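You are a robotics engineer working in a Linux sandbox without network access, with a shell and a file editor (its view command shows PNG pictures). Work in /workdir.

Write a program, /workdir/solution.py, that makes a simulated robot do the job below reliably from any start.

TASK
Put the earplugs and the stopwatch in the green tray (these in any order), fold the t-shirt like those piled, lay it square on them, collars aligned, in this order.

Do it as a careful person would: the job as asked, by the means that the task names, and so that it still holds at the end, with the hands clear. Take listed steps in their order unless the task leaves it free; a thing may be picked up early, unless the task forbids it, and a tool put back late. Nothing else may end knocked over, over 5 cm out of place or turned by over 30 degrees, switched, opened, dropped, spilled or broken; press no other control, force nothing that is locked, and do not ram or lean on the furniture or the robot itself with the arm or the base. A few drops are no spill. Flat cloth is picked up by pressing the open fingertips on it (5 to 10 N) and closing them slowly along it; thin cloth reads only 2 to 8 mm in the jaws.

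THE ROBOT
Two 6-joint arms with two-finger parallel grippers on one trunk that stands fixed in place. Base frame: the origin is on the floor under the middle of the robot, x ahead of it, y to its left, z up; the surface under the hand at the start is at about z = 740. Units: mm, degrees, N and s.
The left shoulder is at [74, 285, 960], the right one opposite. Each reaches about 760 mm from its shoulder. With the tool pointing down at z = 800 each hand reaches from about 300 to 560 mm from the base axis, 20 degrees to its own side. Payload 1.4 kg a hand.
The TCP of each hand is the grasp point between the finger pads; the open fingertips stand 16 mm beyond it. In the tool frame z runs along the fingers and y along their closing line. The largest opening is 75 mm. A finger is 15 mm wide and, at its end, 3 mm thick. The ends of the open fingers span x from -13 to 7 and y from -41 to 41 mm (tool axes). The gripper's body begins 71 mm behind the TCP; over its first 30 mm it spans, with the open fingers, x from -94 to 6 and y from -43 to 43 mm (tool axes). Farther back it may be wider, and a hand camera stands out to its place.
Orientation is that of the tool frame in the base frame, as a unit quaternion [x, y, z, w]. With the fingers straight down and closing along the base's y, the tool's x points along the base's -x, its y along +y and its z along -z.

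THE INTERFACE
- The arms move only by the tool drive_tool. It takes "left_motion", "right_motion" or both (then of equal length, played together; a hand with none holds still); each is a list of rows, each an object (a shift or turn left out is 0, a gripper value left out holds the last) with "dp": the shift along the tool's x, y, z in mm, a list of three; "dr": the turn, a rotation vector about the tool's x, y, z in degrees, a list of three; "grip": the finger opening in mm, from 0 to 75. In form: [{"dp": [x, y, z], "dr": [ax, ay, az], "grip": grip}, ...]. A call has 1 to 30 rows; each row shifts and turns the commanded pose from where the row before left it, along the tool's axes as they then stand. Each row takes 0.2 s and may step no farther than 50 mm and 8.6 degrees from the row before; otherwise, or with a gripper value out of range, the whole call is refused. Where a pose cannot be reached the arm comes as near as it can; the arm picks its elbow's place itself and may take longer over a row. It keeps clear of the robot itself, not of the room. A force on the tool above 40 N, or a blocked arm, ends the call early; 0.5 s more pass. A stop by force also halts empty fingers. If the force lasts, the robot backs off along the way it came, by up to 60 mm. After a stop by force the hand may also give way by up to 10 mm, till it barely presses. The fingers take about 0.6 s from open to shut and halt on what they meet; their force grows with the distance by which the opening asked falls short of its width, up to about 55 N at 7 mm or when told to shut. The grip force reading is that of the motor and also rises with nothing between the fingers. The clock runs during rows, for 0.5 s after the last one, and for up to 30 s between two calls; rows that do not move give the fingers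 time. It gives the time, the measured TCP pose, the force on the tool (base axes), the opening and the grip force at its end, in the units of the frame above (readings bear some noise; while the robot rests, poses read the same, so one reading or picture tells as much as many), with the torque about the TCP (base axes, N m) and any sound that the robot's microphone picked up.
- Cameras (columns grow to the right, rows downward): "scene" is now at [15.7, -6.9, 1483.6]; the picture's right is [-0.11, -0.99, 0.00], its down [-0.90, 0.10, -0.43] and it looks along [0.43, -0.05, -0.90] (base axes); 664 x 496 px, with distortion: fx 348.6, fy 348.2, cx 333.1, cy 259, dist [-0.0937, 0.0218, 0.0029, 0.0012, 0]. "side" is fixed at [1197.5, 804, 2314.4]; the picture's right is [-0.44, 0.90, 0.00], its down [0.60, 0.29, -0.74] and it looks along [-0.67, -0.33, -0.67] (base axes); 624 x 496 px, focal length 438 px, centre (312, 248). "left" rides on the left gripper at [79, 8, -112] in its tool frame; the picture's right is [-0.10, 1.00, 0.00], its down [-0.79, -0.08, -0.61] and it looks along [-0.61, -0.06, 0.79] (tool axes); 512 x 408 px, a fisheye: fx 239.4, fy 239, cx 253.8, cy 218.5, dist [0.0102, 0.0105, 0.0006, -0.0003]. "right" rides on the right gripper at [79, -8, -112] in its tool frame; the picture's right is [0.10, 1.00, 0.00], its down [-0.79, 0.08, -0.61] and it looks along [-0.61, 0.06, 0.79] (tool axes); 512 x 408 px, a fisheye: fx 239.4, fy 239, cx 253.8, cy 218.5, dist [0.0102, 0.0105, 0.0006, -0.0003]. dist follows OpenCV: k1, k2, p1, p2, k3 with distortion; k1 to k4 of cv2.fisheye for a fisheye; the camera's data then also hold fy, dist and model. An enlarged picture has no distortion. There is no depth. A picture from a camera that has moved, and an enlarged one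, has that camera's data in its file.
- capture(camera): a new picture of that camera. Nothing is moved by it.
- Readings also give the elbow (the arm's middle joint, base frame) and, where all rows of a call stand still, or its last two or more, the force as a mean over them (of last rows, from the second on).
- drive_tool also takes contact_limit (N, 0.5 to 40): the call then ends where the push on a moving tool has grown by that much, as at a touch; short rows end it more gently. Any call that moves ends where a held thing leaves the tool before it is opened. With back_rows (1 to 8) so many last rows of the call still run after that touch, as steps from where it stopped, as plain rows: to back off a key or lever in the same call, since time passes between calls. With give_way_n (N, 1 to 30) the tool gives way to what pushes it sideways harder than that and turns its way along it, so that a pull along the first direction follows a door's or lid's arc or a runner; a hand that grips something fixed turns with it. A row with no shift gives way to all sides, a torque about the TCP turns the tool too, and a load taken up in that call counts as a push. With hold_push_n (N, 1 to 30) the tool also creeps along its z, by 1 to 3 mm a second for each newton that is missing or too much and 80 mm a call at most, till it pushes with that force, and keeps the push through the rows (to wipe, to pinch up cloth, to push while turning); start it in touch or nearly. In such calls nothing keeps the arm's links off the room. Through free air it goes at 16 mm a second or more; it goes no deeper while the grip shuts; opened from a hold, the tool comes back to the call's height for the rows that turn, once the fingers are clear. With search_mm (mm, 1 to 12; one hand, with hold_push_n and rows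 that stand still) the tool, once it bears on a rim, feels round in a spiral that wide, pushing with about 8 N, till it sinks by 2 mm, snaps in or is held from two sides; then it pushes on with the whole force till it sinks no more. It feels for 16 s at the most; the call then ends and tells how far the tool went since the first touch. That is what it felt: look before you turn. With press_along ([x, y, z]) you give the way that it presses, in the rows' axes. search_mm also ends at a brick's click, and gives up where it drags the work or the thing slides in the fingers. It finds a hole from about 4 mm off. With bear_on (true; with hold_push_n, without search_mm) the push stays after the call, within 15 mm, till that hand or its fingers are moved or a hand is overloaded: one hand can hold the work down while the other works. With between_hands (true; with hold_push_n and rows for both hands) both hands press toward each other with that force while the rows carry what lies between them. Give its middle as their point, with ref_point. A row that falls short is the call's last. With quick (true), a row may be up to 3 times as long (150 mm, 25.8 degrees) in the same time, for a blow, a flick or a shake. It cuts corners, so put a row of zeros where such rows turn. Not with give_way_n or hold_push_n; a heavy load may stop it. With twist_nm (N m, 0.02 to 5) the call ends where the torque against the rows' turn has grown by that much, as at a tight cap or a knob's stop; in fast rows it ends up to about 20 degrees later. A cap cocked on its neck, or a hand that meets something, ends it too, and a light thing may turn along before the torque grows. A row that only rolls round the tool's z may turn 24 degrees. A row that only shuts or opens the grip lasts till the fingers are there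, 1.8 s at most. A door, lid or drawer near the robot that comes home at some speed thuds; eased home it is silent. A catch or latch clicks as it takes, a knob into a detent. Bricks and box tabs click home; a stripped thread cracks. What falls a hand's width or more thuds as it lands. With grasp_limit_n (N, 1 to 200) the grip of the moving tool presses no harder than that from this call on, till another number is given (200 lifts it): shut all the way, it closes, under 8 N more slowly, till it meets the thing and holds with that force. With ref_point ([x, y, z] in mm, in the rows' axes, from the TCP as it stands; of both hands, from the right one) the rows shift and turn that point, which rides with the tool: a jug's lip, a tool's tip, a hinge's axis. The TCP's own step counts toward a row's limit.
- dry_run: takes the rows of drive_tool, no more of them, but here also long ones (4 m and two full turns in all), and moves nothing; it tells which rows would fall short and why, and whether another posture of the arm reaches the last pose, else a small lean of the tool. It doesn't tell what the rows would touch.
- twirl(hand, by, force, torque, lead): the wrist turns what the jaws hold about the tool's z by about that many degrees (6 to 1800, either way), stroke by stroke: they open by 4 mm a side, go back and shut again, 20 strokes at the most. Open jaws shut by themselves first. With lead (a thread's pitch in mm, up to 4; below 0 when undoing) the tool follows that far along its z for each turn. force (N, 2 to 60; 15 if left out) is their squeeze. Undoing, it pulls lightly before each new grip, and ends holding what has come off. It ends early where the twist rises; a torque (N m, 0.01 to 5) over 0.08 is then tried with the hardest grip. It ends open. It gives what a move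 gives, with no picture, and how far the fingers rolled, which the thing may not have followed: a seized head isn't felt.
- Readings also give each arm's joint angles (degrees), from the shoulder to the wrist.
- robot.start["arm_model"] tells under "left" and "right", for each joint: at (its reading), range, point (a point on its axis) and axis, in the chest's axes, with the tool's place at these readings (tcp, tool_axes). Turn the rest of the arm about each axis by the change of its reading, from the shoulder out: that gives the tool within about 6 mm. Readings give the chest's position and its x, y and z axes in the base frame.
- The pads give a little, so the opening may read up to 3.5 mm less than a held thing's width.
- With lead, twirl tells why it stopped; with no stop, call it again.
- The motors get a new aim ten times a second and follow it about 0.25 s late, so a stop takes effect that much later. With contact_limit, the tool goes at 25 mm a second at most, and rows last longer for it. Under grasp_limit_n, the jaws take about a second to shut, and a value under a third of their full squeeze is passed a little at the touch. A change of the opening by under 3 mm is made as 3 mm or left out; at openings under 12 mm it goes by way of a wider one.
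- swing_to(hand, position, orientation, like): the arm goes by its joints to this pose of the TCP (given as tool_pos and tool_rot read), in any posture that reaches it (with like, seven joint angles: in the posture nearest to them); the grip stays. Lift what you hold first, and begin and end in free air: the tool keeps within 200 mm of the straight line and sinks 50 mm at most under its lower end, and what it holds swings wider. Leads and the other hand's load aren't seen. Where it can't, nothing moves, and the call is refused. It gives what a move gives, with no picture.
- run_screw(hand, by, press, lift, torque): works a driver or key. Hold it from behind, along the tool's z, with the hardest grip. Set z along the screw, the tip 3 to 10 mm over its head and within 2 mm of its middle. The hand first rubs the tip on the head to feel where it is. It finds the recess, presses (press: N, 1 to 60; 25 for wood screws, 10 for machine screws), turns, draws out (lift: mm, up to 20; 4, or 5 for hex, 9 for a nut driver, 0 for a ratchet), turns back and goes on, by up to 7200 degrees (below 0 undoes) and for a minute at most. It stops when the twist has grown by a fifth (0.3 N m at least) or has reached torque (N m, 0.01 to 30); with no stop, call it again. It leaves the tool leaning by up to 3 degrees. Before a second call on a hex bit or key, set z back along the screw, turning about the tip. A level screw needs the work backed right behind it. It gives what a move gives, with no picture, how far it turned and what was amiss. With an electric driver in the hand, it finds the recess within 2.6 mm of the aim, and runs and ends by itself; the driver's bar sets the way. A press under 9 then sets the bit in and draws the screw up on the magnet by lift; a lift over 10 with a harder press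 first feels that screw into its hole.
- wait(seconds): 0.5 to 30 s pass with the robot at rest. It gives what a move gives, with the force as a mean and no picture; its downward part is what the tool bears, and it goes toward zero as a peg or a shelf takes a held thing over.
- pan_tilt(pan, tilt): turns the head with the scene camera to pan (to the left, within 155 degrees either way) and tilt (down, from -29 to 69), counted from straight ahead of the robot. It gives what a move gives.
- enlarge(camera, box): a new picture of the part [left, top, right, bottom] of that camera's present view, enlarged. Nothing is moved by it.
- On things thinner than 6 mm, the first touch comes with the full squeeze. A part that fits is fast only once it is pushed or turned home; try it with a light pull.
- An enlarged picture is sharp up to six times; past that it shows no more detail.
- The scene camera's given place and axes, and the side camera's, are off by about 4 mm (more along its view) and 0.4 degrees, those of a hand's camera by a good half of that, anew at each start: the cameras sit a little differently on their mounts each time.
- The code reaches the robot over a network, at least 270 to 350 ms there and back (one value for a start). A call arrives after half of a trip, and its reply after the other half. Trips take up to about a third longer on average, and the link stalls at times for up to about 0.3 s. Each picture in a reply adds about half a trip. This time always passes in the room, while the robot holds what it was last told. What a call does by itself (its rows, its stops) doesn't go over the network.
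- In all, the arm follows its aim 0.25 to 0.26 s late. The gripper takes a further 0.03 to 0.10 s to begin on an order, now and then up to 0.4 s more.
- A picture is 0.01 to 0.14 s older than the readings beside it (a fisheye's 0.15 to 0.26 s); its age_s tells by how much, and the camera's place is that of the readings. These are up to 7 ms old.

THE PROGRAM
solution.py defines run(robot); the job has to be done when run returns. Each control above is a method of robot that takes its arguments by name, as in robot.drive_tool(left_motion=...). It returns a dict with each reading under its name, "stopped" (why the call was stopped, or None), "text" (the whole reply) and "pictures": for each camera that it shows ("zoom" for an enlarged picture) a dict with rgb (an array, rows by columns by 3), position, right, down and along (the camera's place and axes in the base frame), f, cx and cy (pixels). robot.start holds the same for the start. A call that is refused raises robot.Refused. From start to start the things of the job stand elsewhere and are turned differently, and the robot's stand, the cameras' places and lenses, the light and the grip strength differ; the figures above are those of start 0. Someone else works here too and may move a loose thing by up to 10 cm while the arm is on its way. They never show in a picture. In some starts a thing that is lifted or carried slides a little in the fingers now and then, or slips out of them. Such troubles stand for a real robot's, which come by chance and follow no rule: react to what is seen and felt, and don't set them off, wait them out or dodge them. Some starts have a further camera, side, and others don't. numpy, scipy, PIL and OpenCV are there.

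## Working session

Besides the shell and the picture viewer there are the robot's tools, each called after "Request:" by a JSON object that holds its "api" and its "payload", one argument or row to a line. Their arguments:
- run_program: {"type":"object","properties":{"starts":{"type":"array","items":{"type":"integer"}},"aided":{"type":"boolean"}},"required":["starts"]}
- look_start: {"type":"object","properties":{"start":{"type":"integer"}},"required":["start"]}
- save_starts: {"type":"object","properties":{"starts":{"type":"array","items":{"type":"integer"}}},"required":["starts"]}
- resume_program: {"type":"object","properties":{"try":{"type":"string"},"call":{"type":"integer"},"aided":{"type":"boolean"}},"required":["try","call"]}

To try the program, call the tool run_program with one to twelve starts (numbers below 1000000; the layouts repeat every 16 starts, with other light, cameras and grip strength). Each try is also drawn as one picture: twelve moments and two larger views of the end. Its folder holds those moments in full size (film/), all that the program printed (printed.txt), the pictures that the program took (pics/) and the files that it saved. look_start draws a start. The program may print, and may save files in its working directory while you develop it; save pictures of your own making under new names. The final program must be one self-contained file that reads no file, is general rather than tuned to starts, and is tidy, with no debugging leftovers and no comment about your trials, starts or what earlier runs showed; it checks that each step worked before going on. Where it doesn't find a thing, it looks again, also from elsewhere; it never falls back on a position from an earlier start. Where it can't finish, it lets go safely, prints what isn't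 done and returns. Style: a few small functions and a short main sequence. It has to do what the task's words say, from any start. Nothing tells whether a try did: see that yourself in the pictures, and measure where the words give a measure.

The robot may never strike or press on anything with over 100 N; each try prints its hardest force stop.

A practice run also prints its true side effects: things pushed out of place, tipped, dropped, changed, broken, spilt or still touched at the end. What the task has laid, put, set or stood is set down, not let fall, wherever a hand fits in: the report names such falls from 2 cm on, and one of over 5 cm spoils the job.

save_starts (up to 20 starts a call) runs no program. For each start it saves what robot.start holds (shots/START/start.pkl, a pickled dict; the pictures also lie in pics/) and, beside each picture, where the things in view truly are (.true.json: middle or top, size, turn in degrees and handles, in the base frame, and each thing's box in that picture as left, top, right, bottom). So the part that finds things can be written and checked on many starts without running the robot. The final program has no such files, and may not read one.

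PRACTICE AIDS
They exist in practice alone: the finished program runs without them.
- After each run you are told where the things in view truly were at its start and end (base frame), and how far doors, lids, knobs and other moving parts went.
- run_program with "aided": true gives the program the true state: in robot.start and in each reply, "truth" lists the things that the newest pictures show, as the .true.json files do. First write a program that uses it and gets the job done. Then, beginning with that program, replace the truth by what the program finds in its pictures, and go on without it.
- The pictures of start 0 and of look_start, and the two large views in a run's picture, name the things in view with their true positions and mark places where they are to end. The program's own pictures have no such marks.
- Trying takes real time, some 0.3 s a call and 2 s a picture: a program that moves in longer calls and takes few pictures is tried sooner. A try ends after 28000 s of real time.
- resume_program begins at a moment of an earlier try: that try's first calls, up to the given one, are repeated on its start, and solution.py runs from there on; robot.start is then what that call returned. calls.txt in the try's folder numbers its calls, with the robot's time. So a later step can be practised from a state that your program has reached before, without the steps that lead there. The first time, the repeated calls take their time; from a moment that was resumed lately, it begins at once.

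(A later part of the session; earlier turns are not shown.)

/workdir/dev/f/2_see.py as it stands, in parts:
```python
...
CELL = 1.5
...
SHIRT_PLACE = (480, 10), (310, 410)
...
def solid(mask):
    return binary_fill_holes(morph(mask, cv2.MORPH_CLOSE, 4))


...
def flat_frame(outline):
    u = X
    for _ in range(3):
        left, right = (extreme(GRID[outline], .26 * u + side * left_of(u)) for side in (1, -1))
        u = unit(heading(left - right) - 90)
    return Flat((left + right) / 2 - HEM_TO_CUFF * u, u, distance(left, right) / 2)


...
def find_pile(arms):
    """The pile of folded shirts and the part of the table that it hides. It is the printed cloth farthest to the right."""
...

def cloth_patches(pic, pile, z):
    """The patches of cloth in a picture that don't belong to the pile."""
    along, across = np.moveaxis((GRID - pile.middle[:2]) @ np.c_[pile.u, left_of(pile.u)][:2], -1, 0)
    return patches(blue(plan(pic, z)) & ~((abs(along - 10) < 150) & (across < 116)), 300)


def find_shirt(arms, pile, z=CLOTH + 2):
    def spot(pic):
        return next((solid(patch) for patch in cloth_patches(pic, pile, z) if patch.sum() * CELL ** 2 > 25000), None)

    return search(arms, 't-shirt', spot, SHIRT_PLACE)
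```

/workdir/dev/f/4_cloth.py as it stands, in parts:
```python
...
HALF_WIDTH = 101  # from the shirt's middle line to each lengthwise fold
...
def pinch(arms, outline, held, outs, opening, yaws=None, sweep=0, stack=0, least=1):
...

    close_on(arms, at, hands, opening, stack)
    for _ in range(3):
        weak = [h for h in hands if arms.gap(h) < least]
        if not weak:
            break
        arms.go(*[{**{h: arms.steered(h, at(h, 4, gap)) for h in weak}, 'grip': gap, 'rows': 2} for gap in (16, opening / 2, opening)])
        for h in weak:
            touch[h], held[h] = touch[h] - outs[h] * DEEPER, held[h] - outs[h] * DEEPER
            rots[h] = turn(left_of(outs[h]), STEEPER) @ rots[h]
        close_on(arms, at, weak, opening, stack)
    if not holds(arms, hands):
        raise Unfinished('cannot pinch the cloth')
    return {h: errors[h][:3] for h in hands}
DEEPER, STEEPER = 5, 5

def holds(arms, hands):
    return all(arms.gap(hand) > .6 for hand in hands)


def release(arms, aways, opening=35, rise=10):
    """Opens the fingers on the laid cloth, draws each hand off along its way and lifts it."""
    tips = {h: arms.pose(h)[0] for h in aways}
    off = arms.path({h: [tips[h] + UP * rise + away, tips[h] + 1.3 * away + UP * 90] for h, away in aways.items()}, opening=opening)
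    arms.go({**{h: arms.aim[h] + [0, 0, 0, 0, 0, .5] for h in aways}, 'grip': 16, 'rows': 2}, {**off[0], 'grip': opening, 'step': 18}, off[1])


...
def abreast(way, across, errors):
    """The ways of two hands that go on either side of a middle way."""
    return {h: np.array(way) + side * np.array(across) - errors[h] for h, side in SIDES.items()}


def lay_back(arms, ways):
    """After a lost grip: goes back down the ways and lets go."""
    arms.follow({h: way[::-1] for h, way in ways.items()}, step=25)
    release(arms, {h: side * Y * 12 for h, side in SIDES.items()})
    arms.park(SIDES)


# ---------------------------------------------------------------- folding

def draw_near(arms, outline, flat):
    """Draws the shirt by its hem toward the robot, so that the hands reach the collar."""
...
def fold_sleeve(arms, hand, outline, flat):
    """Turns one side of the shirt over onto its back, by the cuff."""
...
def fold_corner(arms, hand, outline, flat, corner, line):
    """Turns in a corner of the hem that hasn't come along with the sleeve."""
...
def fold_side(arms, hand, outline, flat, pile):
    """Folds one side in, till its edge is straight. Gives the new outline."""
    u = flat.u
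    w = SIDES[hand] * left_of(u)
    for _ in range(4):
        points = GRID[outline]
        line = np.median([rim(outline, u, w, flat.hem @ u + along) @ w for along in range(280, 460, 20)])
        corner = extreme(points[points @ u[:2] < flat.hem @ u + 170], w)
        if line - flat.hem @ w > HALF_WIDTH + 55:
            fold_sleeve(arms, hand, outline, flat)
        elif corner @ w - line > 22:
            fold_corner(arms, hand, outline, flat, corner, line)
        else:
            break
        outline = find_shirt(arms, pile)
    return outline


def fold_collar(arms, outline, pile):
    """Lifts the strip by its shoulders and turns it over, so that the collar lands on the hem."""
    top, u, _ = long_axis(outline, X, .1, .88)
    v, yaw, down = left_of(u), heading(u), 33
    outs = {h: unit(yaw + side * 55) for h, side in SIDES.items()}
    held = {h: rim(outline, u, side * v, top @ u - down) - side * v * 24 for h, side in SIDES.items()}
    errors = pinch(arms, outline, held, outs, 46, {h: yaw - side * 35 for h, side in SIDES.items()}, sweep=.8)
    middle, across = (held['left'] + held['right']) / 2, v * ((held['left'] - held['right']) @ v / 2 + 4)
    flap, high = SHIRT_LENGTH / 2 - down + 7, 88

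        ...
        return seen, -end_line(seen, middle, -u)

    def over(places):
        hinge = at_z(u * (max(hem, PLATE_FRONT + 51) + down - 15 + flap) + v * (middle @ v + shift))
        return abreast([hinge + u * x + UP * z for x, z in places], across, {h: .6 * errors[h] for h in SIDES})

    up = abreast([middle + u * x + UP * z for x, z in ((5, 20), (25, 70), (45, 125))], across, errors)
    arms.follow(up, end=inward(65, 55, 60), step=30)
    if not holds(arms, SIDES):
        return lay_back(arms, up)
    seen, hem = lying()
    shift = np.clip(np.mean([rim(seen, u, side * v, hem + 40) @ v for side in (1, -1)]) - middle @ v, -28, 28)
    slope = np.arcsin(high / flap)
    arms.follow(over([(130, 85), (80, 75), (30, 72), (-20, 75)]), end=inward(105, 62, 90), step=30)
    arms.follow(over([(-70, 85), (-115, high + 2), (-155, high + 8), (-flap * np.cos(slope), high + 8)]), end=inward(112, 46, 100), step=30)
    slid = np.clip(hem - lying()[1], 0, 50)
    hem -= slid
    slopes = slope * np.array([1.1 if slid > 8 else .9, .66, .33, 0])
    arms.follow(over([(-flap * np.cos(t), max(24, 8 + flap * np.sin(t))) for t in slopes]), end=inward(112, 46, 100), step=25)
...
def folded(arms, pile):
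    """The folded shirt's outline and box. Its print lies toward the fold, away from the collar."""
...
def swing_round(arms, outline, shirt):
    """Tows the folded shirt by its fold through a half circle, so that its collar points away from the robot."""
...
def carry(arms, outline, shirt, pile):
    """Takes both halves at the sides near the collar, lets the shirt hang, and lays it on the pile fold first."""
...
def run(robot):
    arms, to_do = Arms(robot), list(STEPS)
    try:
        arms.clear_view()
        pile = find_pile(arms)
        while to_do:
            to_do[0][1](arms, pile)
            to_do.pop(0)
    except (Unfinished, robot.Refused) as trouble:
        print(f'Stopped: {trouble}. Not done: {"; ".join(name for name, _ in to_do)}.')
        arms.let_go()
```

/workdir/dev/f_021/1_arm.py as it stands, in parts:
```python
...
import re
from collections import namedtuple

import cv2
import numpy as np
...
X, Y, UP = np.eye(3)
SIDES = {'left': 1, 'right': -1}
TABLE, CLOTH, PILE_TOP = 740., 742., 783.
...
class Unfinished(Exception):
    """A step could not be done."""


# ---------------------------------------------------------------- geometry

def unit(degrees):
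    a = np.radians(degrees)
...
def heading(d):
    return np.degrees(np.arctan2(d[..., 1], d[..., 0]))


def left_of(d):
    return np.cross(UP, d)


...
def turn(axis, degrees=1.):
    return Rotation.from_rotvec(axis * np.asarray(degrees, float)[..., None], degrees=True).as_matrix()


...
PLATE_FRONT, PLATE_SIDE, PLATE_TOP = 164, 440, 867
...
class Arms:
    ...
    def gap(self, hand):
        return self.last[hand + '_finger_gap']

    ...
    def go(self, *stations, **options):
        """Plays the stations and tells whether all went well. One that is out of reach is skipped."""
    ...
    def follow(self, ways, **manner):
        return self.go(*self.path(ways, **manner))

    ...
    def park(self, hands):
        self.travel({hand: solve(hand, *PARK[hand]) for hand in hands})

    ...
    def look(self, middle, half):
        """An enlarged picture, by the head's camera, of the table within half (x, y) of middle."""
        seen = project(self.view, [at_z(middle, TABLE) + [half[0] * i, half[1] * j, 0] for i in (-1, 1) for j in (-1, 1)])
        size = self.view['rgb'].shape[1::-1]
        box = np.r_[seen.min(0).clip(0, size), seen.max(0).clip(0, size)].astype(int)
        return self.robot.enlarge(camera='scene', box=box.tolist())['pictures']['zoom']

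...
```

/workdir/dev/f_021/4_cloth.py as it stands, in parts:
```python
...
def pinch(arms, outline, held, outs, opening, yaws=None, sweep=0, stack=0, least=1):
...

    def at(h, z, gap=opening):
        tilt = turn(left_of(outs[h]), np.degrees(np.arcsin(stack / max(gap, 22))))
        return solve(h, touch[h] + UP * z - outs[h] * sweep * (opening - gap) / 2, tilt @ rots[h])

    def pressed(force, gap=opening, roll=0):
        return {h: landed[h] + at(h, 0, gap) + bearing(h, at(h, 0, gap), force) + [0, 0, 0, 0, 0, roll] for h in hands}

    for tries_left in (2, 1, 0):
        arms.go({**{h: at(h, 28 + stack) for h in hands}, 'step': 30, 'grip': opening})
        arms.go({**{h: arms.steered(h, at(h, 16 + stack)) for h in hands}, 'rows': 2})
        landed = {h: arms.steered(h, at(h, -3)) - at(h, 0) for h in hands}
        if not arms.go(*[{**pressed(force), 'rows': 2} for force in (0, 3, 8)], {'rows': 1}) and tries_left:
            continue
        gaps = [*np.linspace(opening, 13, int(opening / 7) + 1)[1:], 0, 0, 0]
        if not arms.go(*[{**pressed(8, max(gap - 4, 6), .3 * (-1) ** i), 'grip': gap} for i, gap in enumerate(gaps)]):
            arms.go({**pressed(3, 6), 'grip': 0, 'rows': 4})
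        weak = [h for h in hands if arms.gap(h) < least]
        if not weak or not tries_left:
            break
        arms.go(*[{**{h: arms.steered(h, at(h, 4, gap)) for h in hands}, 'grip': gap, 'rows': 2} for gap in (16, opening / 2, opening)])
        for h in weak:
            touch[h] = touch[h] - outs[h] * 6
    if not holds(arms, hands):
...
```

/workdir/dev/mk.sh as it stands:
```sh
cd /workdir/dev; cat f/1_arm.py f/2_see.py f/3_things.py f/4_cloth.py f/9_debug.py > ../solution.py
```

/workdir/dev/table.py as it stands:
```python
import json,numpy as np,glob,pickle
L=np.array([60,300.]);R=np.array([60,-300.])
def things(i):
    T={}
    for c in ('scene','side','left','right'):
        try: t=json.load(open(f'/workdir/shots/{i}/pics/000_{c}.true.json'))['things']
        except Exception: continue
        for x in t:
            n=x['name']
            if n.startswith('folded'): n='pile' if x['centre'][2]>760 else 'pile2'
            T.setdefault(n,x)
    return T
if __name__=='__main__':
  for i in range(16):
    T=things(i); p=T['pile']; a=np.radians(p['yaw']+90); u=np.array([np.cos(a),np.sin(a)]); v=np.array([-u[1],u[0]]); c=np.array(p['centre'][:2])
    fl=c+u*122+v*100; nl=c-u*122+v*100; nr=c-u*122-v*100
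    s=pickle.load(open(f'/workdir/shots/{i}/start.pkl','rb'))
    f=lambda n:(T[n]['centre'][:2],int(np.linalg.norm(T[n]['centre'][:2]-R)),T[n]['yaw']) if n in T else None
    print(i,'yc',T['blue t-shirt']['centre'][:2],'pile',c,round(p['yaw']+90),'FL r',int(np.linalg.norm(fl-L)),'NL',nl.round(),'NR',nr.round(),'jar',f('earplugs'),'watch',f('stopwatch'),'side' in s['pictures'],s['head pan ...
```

View /workdir/view/a.png

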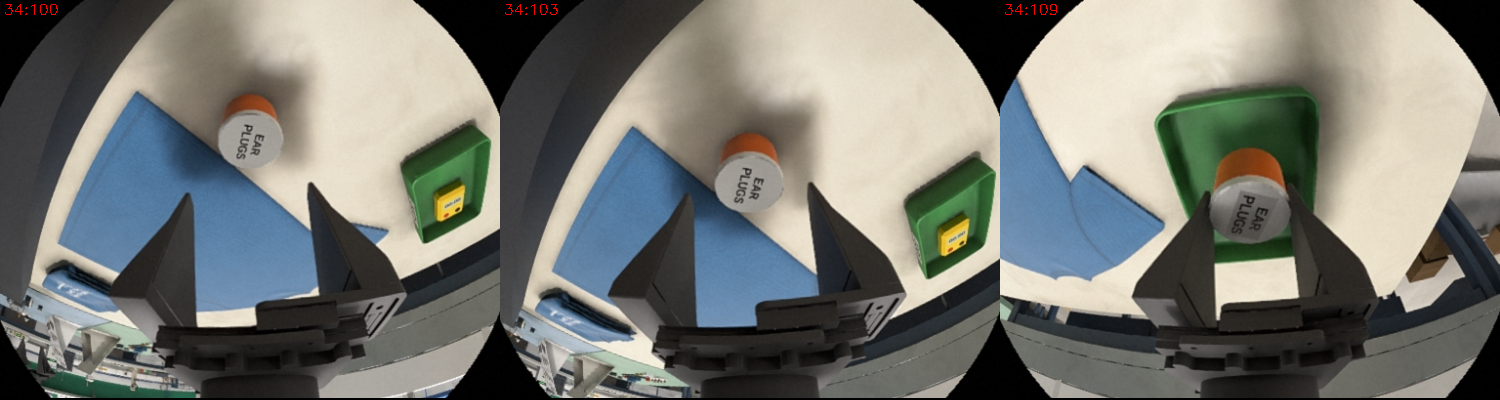

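```bash
cd /workdir/dev; cat fake8.py; cat f/[1-4]*.py | awk 'length>120' | wc -l; which black ruff autopep8 yapf pyflakes 2>/dev/null; python -c "import pyflakes" 
```

```text
"""fake run with rendered pictures"""
import sys, importlib.util, numpy as np, cv2, glob, time, os
sys.path.insert(0, '/workdir/dev')
from fake import Fake, Rot
from table import things
from cam import load
sp = importlib.util.spec_from_file_location('sol', '/workdir/solution.py'); m = importlib.util.module_from_spec(sp); sp.loader.exec_module(m)
SCENE = load('/workdir/runs/019_start0/pics/005_scene.png')
half = [(0, 182), (300, 178), (297, 228), (386, 275), (465, 150), (500, 55)]; cut = [(0, 103), (487, 103), (500, 55)]
mir = lambda h: [(a, -b) for a, b in h[::-1]]
BLUE = (55, 110, 165)
def box(l, w): return [(l, w), (l, -w), (-l, -w), (-l, w)]
class World(Fake):
    def __init__(s, i):
        super().__init__(i); T = things(i); c = np.array(T['blue t-shirt']['own_corners'])
        s.shirt = dict(o=(c[0] + c[1]) / 2, t=2., pts=half + [(484, 0)] + mir(half), n=0, printed=None)
        s.pile = (np.array([*T['pile']['centre'][:2], 740.]), T['pile']['yaw'] + 90.)
        s.tray = np.array([*T['odds tray']['top'][:2], 740.])
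        s.obj = {'jar': [np.array([*T['earplugs']['centre'][:2], 740.]), np.eye(3)], 'sw': [np.array([*T['stopwatch']['centre'][:2], 740.]), m.turn(m.UP, T['stopwatch']['yaw'] + 90.)]}
        s.held = {}; s.worst = 99
    def tool(s, h): return np.array(s.r[h + '_tool_pos']), Rot.from_quat(s.r[h + '_tool_rot']).as_matrix()
    def drive_tool(s, **k):
        for h in m.SIDES:
            if k.get(h + '_motion'): n = len(k[h + '_motion'])
        for i in range(n):
            if not hasattr(s, 'cmd'): s.cmd = {key: v for key, v in s.r.items() if '_tool_' in key}
            act = {h: m.solve(h, s.tool(h)[0] + s.tool(h)[1] @ m.TIP, s.tool(h)[1]) for h in m.SIDES}; s.r.update(s.cmd)
            t = s.r['time_s']; super().drive_tool(**{key: [v[i]] for key, v in k.items() if key.endswith('_motion')}); s.r['time_s'] = t + .2
            s.cmd = {key: v for key, v in s.r.items() if '_tool_' in key}
            for h in m.SIDES:
                q = m.solve(h, s.tool(h)[0] + s.tool(h)[1] @ m.TIP, s.tool(h)[1]); p, R, _ = m.forward(h, act[h].clip(q - m.PLAY, q + m.PLAY))
                s.r[h + '_tool_pos'] = list(p[0] - R[0] @ m.TIP); s.r[h + '_tool_rot'] = list(Rot.from_matrix(R[0]).as_quat())
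            for h in m.SIDES:
                p, R = s.tool(h)
                if h in s.held and s.r[h + '_finger_gap'] > 55:
                    o = s.obj[s.held.pop(h)[0]]; print('[drop %.0f tilt %.0f]' % (o[0][2] - 740, np.degrees(np.arccos(min(1, o[1][2, 2])))), end=' '); o[0][2] = 740; o[1] = m.turn(m.UP, m.heading(o[1][:, 0]))
                if h not in s.held and s.r[h + '_finger_gap'] < 40:
                    for name, (f, Q) in s.obj.items():
                        if m.distance(p, f) < 28 and p[2] < 800: s.held[h] = name, R.T @ (f - p), R.T @ Q
                if h in s.held:
                    name, f, Q = s.held[h]; s.obj[name] = [p + R @ f, R @ Q]; s.r[h + '_finger_gap'] = 48
                q, room = m.inverse(h, p + R @ m.TIP, R)
                if room[0] < -1 and (p + R @ m.TIP)[2] > 742: print('[LIMIT', h, q[0].round(), ']', end=' ')
            s.worst = min(s.worst, m.apart(**{h: m.solve(h, s.tool(h)[0] + s.tool(h)[1] @ m.TIP, s.tool(h)[1]) for h in m.SIDES})[0])
        s.r['time_s'] += .85
        return s.r
    def render(s, pic, size):
        im = np.full((size[1], size[0], 3), (215, 210, 190), np.uint8)
        def poly(P, col, hull=False):
            P = np.array(P, float); P = np.concatenate([np.linspace(a, b, 12) for a, b in zip(P, np.roll(P, -1, 0))])
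            uv = (m.project(pic, P).clip(-3000, 3000) * 16).astype(np.int32)
            cv2.fillPoly(im, [cv2.convexHull(uv) if hull else uv], col, shift=4)
        flat = lambda o, t, pts, z: [m.at_z(o + m.unit(float(t)) * a + m.unit(t + 90.) * b, z) for a, b in pts]
        poly(flat(*s.pile, box(115, 100), 768), BLUE); poly(flat(s.pile[0] - 45 * m.unit(s.pile[1]), s.pile[1], box(25, 40), 775), (240,) * 3)
        S = s.shirt; poly(flat(S['o'], S['t'], S['pts'], S['o'][2]), BLUE)
        if S['printed']: poly(flat(S['o'] + S['printed'] * m.unit(float(S['t'])), S['t'], box(25, 40), S['o'][2]), (240,) * 3)
        poly(m.TRAY.body + s.tray, (60, 140, 60), True)
        f, Q = s.obj['sw']; poly(m.STOPWATCH.body @ Q.T + f, (230, 190, 30), True)
        f, Q = s.obj['jar']; ring = lambda z: [f + Q @ (m.unit(float(t)) * 23.5 + m.UP * z) for t in range(0, 360, 15)]
        poly(ring(0) + ring(36), (190, 80, 30), True); poly(ring(36) + ring(44), (240,) * 3, True)
        return dict(pic, rgb=im)
    def capture(s, camera):
        if camera == 'scene': return dict(s.r, pictures={camera: s.render(SCENE, (664, 496))})
        p, R = s.tool(camera); k = m.SIDES[camera]; ax = Rot.from_matrix(np.array([[-.1 * k, 1, 0], [-.79, -.08 * k, -.61], [-.61, -.06 * k, .79]]).T).as_matrix()
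        pic = dict(s.start['pictures'][camera], position=p + R @ [79, 8 * k, -112], right=R @ ax[:, 0], down=R @ ax[:, 1], along=R @ ax[:, 2])
        return dict(s.r, pictures={camera: s.render(pic, (512, 408))})
    def enlarge(s, camera, box):
        assert box[2] > box[0] and box[3] > box[1], box
        k = 664 / max(box[2] - box[0], (box[3] - box[1]) * 4 / 3) / 1.1
        pic = {key: SCENE[key] for key in ('position', 'right', 'down', 'along')}
        pic.update(f=SCENE['f'] * k, cx=332 - k * ((box[0] + box[2]) / 2 - SCENE['cx']), cy=249 - k * ((box[1] + box[3]) / 2 - SCENE['cy']))
        return dict(s.r, pictures={'zoom': s.render(pic, (664, 498))})
def after(name, fn):
    old = getattr(m, name)
    def new(*a, **k):
        r = old(*a, **k); fn(*a, **k); return r
    setattr(m, name, new)
def sleeve(*a): S = W.shirt; S['n'] += 1; S['pts'] = cut + [(484, 0)] + mir(half if S['n'] == 1 else cut)
after('fold_sleeve', sleeve)
after('draw_near', lambda *a: W.shirt.update(o=np.array([185, W.shirt['o'][1], 742])))
after('fold_collar', lambda *a: W.shirt.update(o=np.array([415, W.shirt['o'][1] - 22, 752]), t=180, pts=box(116, 105), printed=-45))
after('swing_round', lambda *a: W.shirt.update(o=np.array([335, W.shirt['o'][1] + 40, 752]), t=-12))
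after('carry', lambda *a: W.shirt.update(o=m.at_z(W.pile[0], 797), t=W.pile[1]))
oldel = m.end_line
m.end_line = lambda o, mid, e: oldel(o, mid, e) - 110
if __name__ == '__main__':
    os.chdir('/tmp')
    for i in map(int, sys.argv[1:]):
        print('\n==', i); W = World(i); m.OBSTACLES.clear(); t = time.time()
        m.run(W); print('\nT', round(W.r['time_s']), 'cpu', round(time.time() - t), 'apart', round(W.worst), {k: (v[0] - W.tray).round() for k, v in W.obj.items()})
34Traceback (most recent call last):
  File "<string>", line 1, in <module>
    import pyflakes
ModuleNotFoundError: No module named 'pyflakes'
```

```bash
cd /workdir/dev; python - <<'E'
def sub(f, a, b):
    s = open('f/' + f).read(); assert s.count(a) == 1, (f, a, s.count(a)); open('f/' + f, 'w').write(s.replace(a, b))
sub('1_arm.py', "from collections import namedtuple\n", "from collections import namedtuple\nfrom contextlib import suppress\n")
sub('1_arm.py', '''    """A step could not be done."""
''', '''    """A step could not be done."""


class Missed(Exception):
    """The hands didn't get or keep the cloth and have let go, so the move may be tried anew."""
''')
C = '4_cloth.py'
sub(C, "touch[h], held[h] = touch[h] - outs[h] * DEEPER, held[h] - outs[h] * DEEPER", "touch[h], held[h] = touch[h] - outs[h] * 5, held[h] - outs[h] * 5")
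sub(C, "turn(left_of(outs[h]), STEEPER)", "turn(left_of(outs[h]), 5 if stack else 0)")
sub(C, """    if not holds(arms, hands):
        raise Unfinished('cannot pinch the cloth')
    return {h: errors[h][:3] for h in hands}
DEEPER, STEEPER = 5, 5

def holds(arms, hands):
    return all(arms.gap(hand) > .6 for hand in hands)
""", '''    check_grip(arms, {h: [touch[h] + UP * 10] for h in hands})
    return {h: errors[h][:3] for h in hands}


def check_grip(arms, ways):
    """If one of the hands holds no cloth, they go back down their ways, let go and park."""
    if any(arms.gap(hand) <= .6 for hand in ways):
        arms.follow({h: way[::-1] for h, way in ways.items()}, step=25)
        release(arms, {h: SIDES[h] * Y * 12 for h in ways})
        arms.park(ways)
        raise Missed
''')
sub(C, '''

def lay_back(arms, ways):
    """After a lost grip: goes back down the ways and lets go."""
    arms.follow({h: way[::-1] for h, way in ways.items()}, step=25)
    release(arms, {h: side * Y * 12 for h, side in SIDES.items()})
    arms.park(SIDES)
''', '')
sub(C, """    if not holds(arms, SIDES):
        return lay_back(arms, up)
""", "    check_grip(arms, up)\n")
sub(C, """    if not holds(arms, SIDES):
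        return lay_back(arms, abreast(lift, v * half, errors))
""", "    check_grip(arms, abreast(lift, v * half, errors))\n")
sub(C, """        if line - flat.hem @ w > HALF_WIDTH + 55:
            fold_sleeve(arms, hand, outline, flat)
        elif corner @ w - line > 22:
            fold_corner(arms, hand, outline, flat, corner, line)
        else:
            break
""", """        with suppress(Missed):
            if line - flat.hem @ w > HALF_WIDTH + 55:
                fold_sleeve(arms, hand, outline, flat)
            elif corner @ w - line > 22:
                fold_corner(arms, hand, outline, flat, corner, line)
            else:
                break
""")
sub(C, """    outline = find_shirt(arms, pile)
    flat = flat_frame(outline)
    if flat.hem[0] > PLATE_FRONT + 41:
        draw_near(arms, outline, flat)
        outline = find_shirt(arms, pile)
        flat = flat_frame(outline)
""", """    for tries_left in (2, 1, 0):
        outline = find_shirt(arms, pile)
        flat = flat_frame(outline)
        if flat.hem[0] <= PLATE_FRONT + 41 or not tries_left:
            break
        with suppress(Missed):
            draw_near(arms, outline, flat)
""")
sub(C, "        fold_collar(arms, outline, pile)\n", "        with suppress(Missed):\n            fold_collar(arms, outline, pile)\n")
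sub(C, """    for _ in range(4):
        outline, shirt = folded(arms, pile)
        if abs(heading(shirt.u)) > 125:
            swing_round(arms, outline, shirt)
            continue
        pile = find_pile(arms)
        carry(arms, outline, shirt, pile)
        if not any(patch.sum() * CELL ** 2 > 20000 for patch in cloth_patches(arms.look(*SHIRT_PLACE), pile, CLOTH + 2)):
            break
""", """    for _ in range(5):
        outline, shirt = folded(arms, pile)
        with suppress(Missed):
            if abs(heading(shirt.u)) > 125:
                swing_round(arms, outline, shirt)
                continue
            pile = find_pile(arms)
            carry(arms, outline, shirt, pile)
            if not cloth_patches(arms.look(*SHIRT_PLACE), pile, CLOTH + 2, 20000):
                break
""")
sub(C, "except (Unfinished, robot.Refused) as trouble:", "except Exception as trouble:")
sub('2_see.py', "def cloth_patches(pic, pile, z):", "def cloth_patches(pic, pile, z, least=300):")
sub('2_see.py', "(across < 116)), 300)", "(across < 116)), least)")
sub('2_see.py', "next((solid(patch) for patch in cloth_patches(pic, pile, z) if patch.sum() * CELL ** 2 > 25000), None)", "next(map(solid, cloth_patches(pic, pile, z, 25000)), None)")
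E
sh mk.sh; python fake8.py 10 13 5 > /tmp/ref.txt; cat /tmp/ref.txt | cut -c1-220; cat f/[1-4]*.py | awk 'length>120 {print NR": "$0}'
```

```text
== 10
pile 306,-283,-1,199 see -1,-1,1/48 see 0,1,-1/49 | r stop 518,-434 64,44>0,44 gap 48 off 0,-1,0 put 256,304,740 off -3,-9,-21 F 0
[drop -21 tilt 2] see 0,-1,1/72 see 0,0,0/73 | l stop 253,294 76,14>-20,14 gap 48 off 0,0,0 put 542,469,740 off -4,-2,-14 F -1
[drop -14 tilt 1] see 0,0,-1 see -8,-1,6 | r earp 760,-222 0,58>0,58 gap 48 off 0,0,0 put 256,304,740 off -2,-8,-22 F 0
[drop -27 tilt 2] see 0,0,-1 see 0,0,0 | l earp 256,302 0,-2>-24,-2 gap 48 off 0,0,0 put 467,471,740 off -1,0,-12 F -1
[drop -11 tilt 0] sleeve 4 sleeve 4 strip 205 collar 4 4 
packet 414,49,-180,231,210 _round 4 
packet 335,89,-13,232,211 pile 306,-283,-1,199 [l4 r4] [l4 r4] [l4 r4] [l4 r4]  4 4 
packet 304,-287,0,228,203 
T 305 cpu 38 apart 42 {'jar': array([-40.,   1.,   0.]), 'sw': array([34., -2.,  0.])}

== 13
pile 331,-453,-1,199 see 0,1,1/86 see 0,0,0/86 | r stop 550,-468 -72,30>0,30 gap 48 off 0,0,0 put 256,155,740 off -3,-7,-15 F -1
[drop -15 tilt 2] see 0,0,0/63 see 0,1,1/63 | l stop 253,149 -80,22>-4,22 gap 48 off 0,0,0 put 542,319,741 off -6,1,-14 F 0
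[drop -14 tilt 1] see 0,0,0 see 0,0,0 | r earp 772,-371 0,58>0,58 gap 48 off 0,0,0 put 256,155,740 off -3,-7,-19 F -1
[drop -18 tilt 2] see 0,-1,-1 see 0,0,0 | l earp 252,146 0,-2>-4,-2 gap 48 off 0,0,0 put 466,321,740 off -1,0,-12 F 0
[drop -11 tilt 0] sleeve 4 sleeve 4 strip 205 collar 4 4 
packet 414,-101,-180,231,210 _round 4 
packet 335,-61,-11,232,211 pile 331,-453,-1,199 [l4 r4] [l4 r4] [l4 r4] [l4 r4]  4 4 
packet 329,-459,-2,227,198 
T 305 cpu 40 apart 44 {'jar': array([-40.,   1.,   0.]), 'sw': array([32., -0.,  0.])}

== 5
pile 364,-378,-5,199 see 0,0,0 see 1,0,-1 | r earp 577,-360 0,26>0,26 gap 48 off 0,0,0 put 306,203,740 off -3,-6,-16 F 0
[drop -15 tilt 2] see 0,0,0 see 0,0,-1 | l earp 303,195 0,8>-8,8 gap 48 off 0,0,0 put 516,371,741 off -3,-1,-13 F -1
[drop -10 tilt 1] see -1,0,1/-17 see 1,0,-1/-17 | r stop 571,-466 0,26>0,26 gap 48 off 0,0,0 put 306,203,740 off -3,-6,-16 F 0
[drop -16 tilt 2] see -1,-1,1/65 see 0,0,-1/65 | l stop 303,197 88,20>-8,20 gap 48 off 0,0,0 put 593,370,741 off -6,0,-15 F -1
[drop -14 tilt 1] near 4 4 sleeve 4 sleeve 4 strip 205 collar 4 4 
packet 414,-51,179,233,211 _round 4 
packet 335,-11,-12,232,210 pile 364,-378,-5,199 [l4 r4] [l4 r4] [l4 r4] [l4 r4]  4 4 
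packet 363,-383,-6,227,200 
T 317 cpu 30 apart 36 {'jar': array([-43.,  -0.,   0.]), 'sw': array([32., -0.,  0.])}
214:             q[hand] = solve(hand, tips[hand], nearest(hand, tips[hand], likes[hand], beside=q.get(other(hand)), **limits))
221:     """Moves the arms through stations. A station maps hands to joint aims and may set 'grip', 'step' (mm) and 'rows'."""
266:             self.last = self.robot.drive_tool(**{hand + '_motion': [row[hand] for _, row in part] for hand in hands}, **options)
283:             last = postures({h: way[-1] for h, way in ways.items()}, end or {h: rot(h, q[h]) for h in ways}, opening=opening)
285:             like = {h: likes[h][i] if likes else rot(h, q[h]) @ turn(rotvec(rot(h, q[h]).T @ rot(h, last[h])), 1 / (count - i))
299:             if not self.go({hand: self.steered(hand, q), 'step': step}, {'rows': 1}) or np.linalg.norm(self.pose(hand)[0] - tip) < 4.5:
333:         seen = project(self.view, [at_z(middle, TABLE) + [half[0] * i, half[1] * j, 0] for i in (-1, 1) for j in (-1, 1)])
361:     x, y, z = np.moveaxis((np.asarray(points, float) - pic['position']) @ np.c_[pic['right'], pic['down'], pic['along']], -1, 0)
373:             u, v = u * scale + 2 * k[2] * u * v + k[3] * (r2 + 2 * u * u), v * scale + k[2] * (r2 + 2 * v * v) + 2 * k[3] * u * v
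392:     return cv2.remap(cv2.GaussianBlur(pic['rgb'], (0, 0), .6), grid_pixels(pic, z), None, cv2.INTER_LINEAR).astype(np.float32)
408:     return cv2.morphologyEx((((b - r) / (b + r + 12) > .2) & (b > g)).astype(np.uint8), cv2.MORPH_OPEN, np.ones((3, 3))) > 0
459:         error = error - np.linalg.solve(slope.T * trust @ slope + np.diag(spread ** -2), slope.T @ (trust * miss) + error / spread ** 2)
525:     """The pile of folded shirts and the part of the table that it hides. It is the printed cloth farthest to the right."""
583:     """The spot at which a thing would show as this patch of pixels, if any. Its level may be off by about unsure (mm)."""
594:         off = outside(thing.body, p) if thing.lid is None else np.maximum(outside(thing.body, p), -outside(thing.lid, p))
603:     if DEBUG is not None: DEBUG.append((Spot(best.x[:3], best.x[3]), np.mean(abs(best.fun) < 2 + np.ptp(border, axis=0).max() / 50), border, patch.sum() / area))
640:     """The pose in which a hand takes a thing, twisted from the arm's heading. A flat hand takes it higher and deeper."""
666:     """Closes in on a thing under the hand's own camera and grips it. Gives the two holds and the foot's place in the hand."""
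765:     order = sorted((EARPLUGS, STOPWATCH), key=lambda thing: distance(find(arms, thing).foot, BASE['right']) - 3 * thing.height)
812:     errors = {h: hand_error(arms, h, outline, CLOTH + 11) * .7 if stack else hand_error(arms, h, outline) for h in hands}
816:         rots[h] = nearest(h, touch[h], turn(-.7 * errors[h][3:]) @ rots[h], opening=opening, sink=28, margin=3, beside=beside)
827:         arms.go(*[{**{h: arms.steered(h, at(h, 4, gap)) for h in weak}, 'grip': gap, 'rows': 2} for gap in (16, opening / 2, opening)])
848:     off = arms.path({h: [tips[h] + UP * rise + away, tips[h] + 1.3 * away + UP * 90] for h, away in aways.items()}, opening=opening)
849:     arms.go({**{h: arms.aim[h] + [0, 0, 0, 0, 0, .5] for h in aways}, 'grip': 16, 'rows': 2}, {**off[0], 'grip': opening, 'step': 18}, off[1])
871:     arms.follow(abreast([middle + UP * 12, middle + UP * 14 - flat.u * (flat.hem[0] - PLATE_FRONT - 21)], across, errors), step=20)
896:     end = at_z(u * max(flat.hem @ u + 30, np.array([PLATE_FRONT + 62, flat.hem[1], 0]) @ u) + w * (line - 63), CLOTH + 18)
949:     arms.follow(over([(-70, 85), (-115, high + 2), (-155, high + 8), (-flap * np.cos(slope), high + 8)]), end=inward(112, 46, 100), step=30)
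953:     arms.follow(over([(-flap * np.cos(t), max(24, 8 + flap * np.sin(t))) for t in slopes]), end=inward(112, 46, 100), step=25)
1006:     likes = [leaning(min(t - 95, heading(tip - BASE['left']) + 106), np.clip((distance(tip, BASE['left']) - 420) / 5, 0, 35),
1031:         return {h: turn(UP, heading(to)) @ turn(X, roll) @ tool(0, pitch) for h, roll in (('left', -left), ('right', right))}
1033:     lift = [middle - u * hang * x + UP * (hang * z + 20) for x, z in ((0, 0), (.12, .3), (.3, .58), (.5, .85), (.6, 1.2))]
1042:     lay = [end - to * hang * x + UP * (hang * z + 20) for x, z in ((.88, .88), (.74, .76), (.55, .6), (.36, .41), (.17, .2), (0, 0))]
1066:     if not top or distance(top.middle, pile.middle) > 25 or top.length > pile.length + 25 or top.width > pile.width + 40:
```

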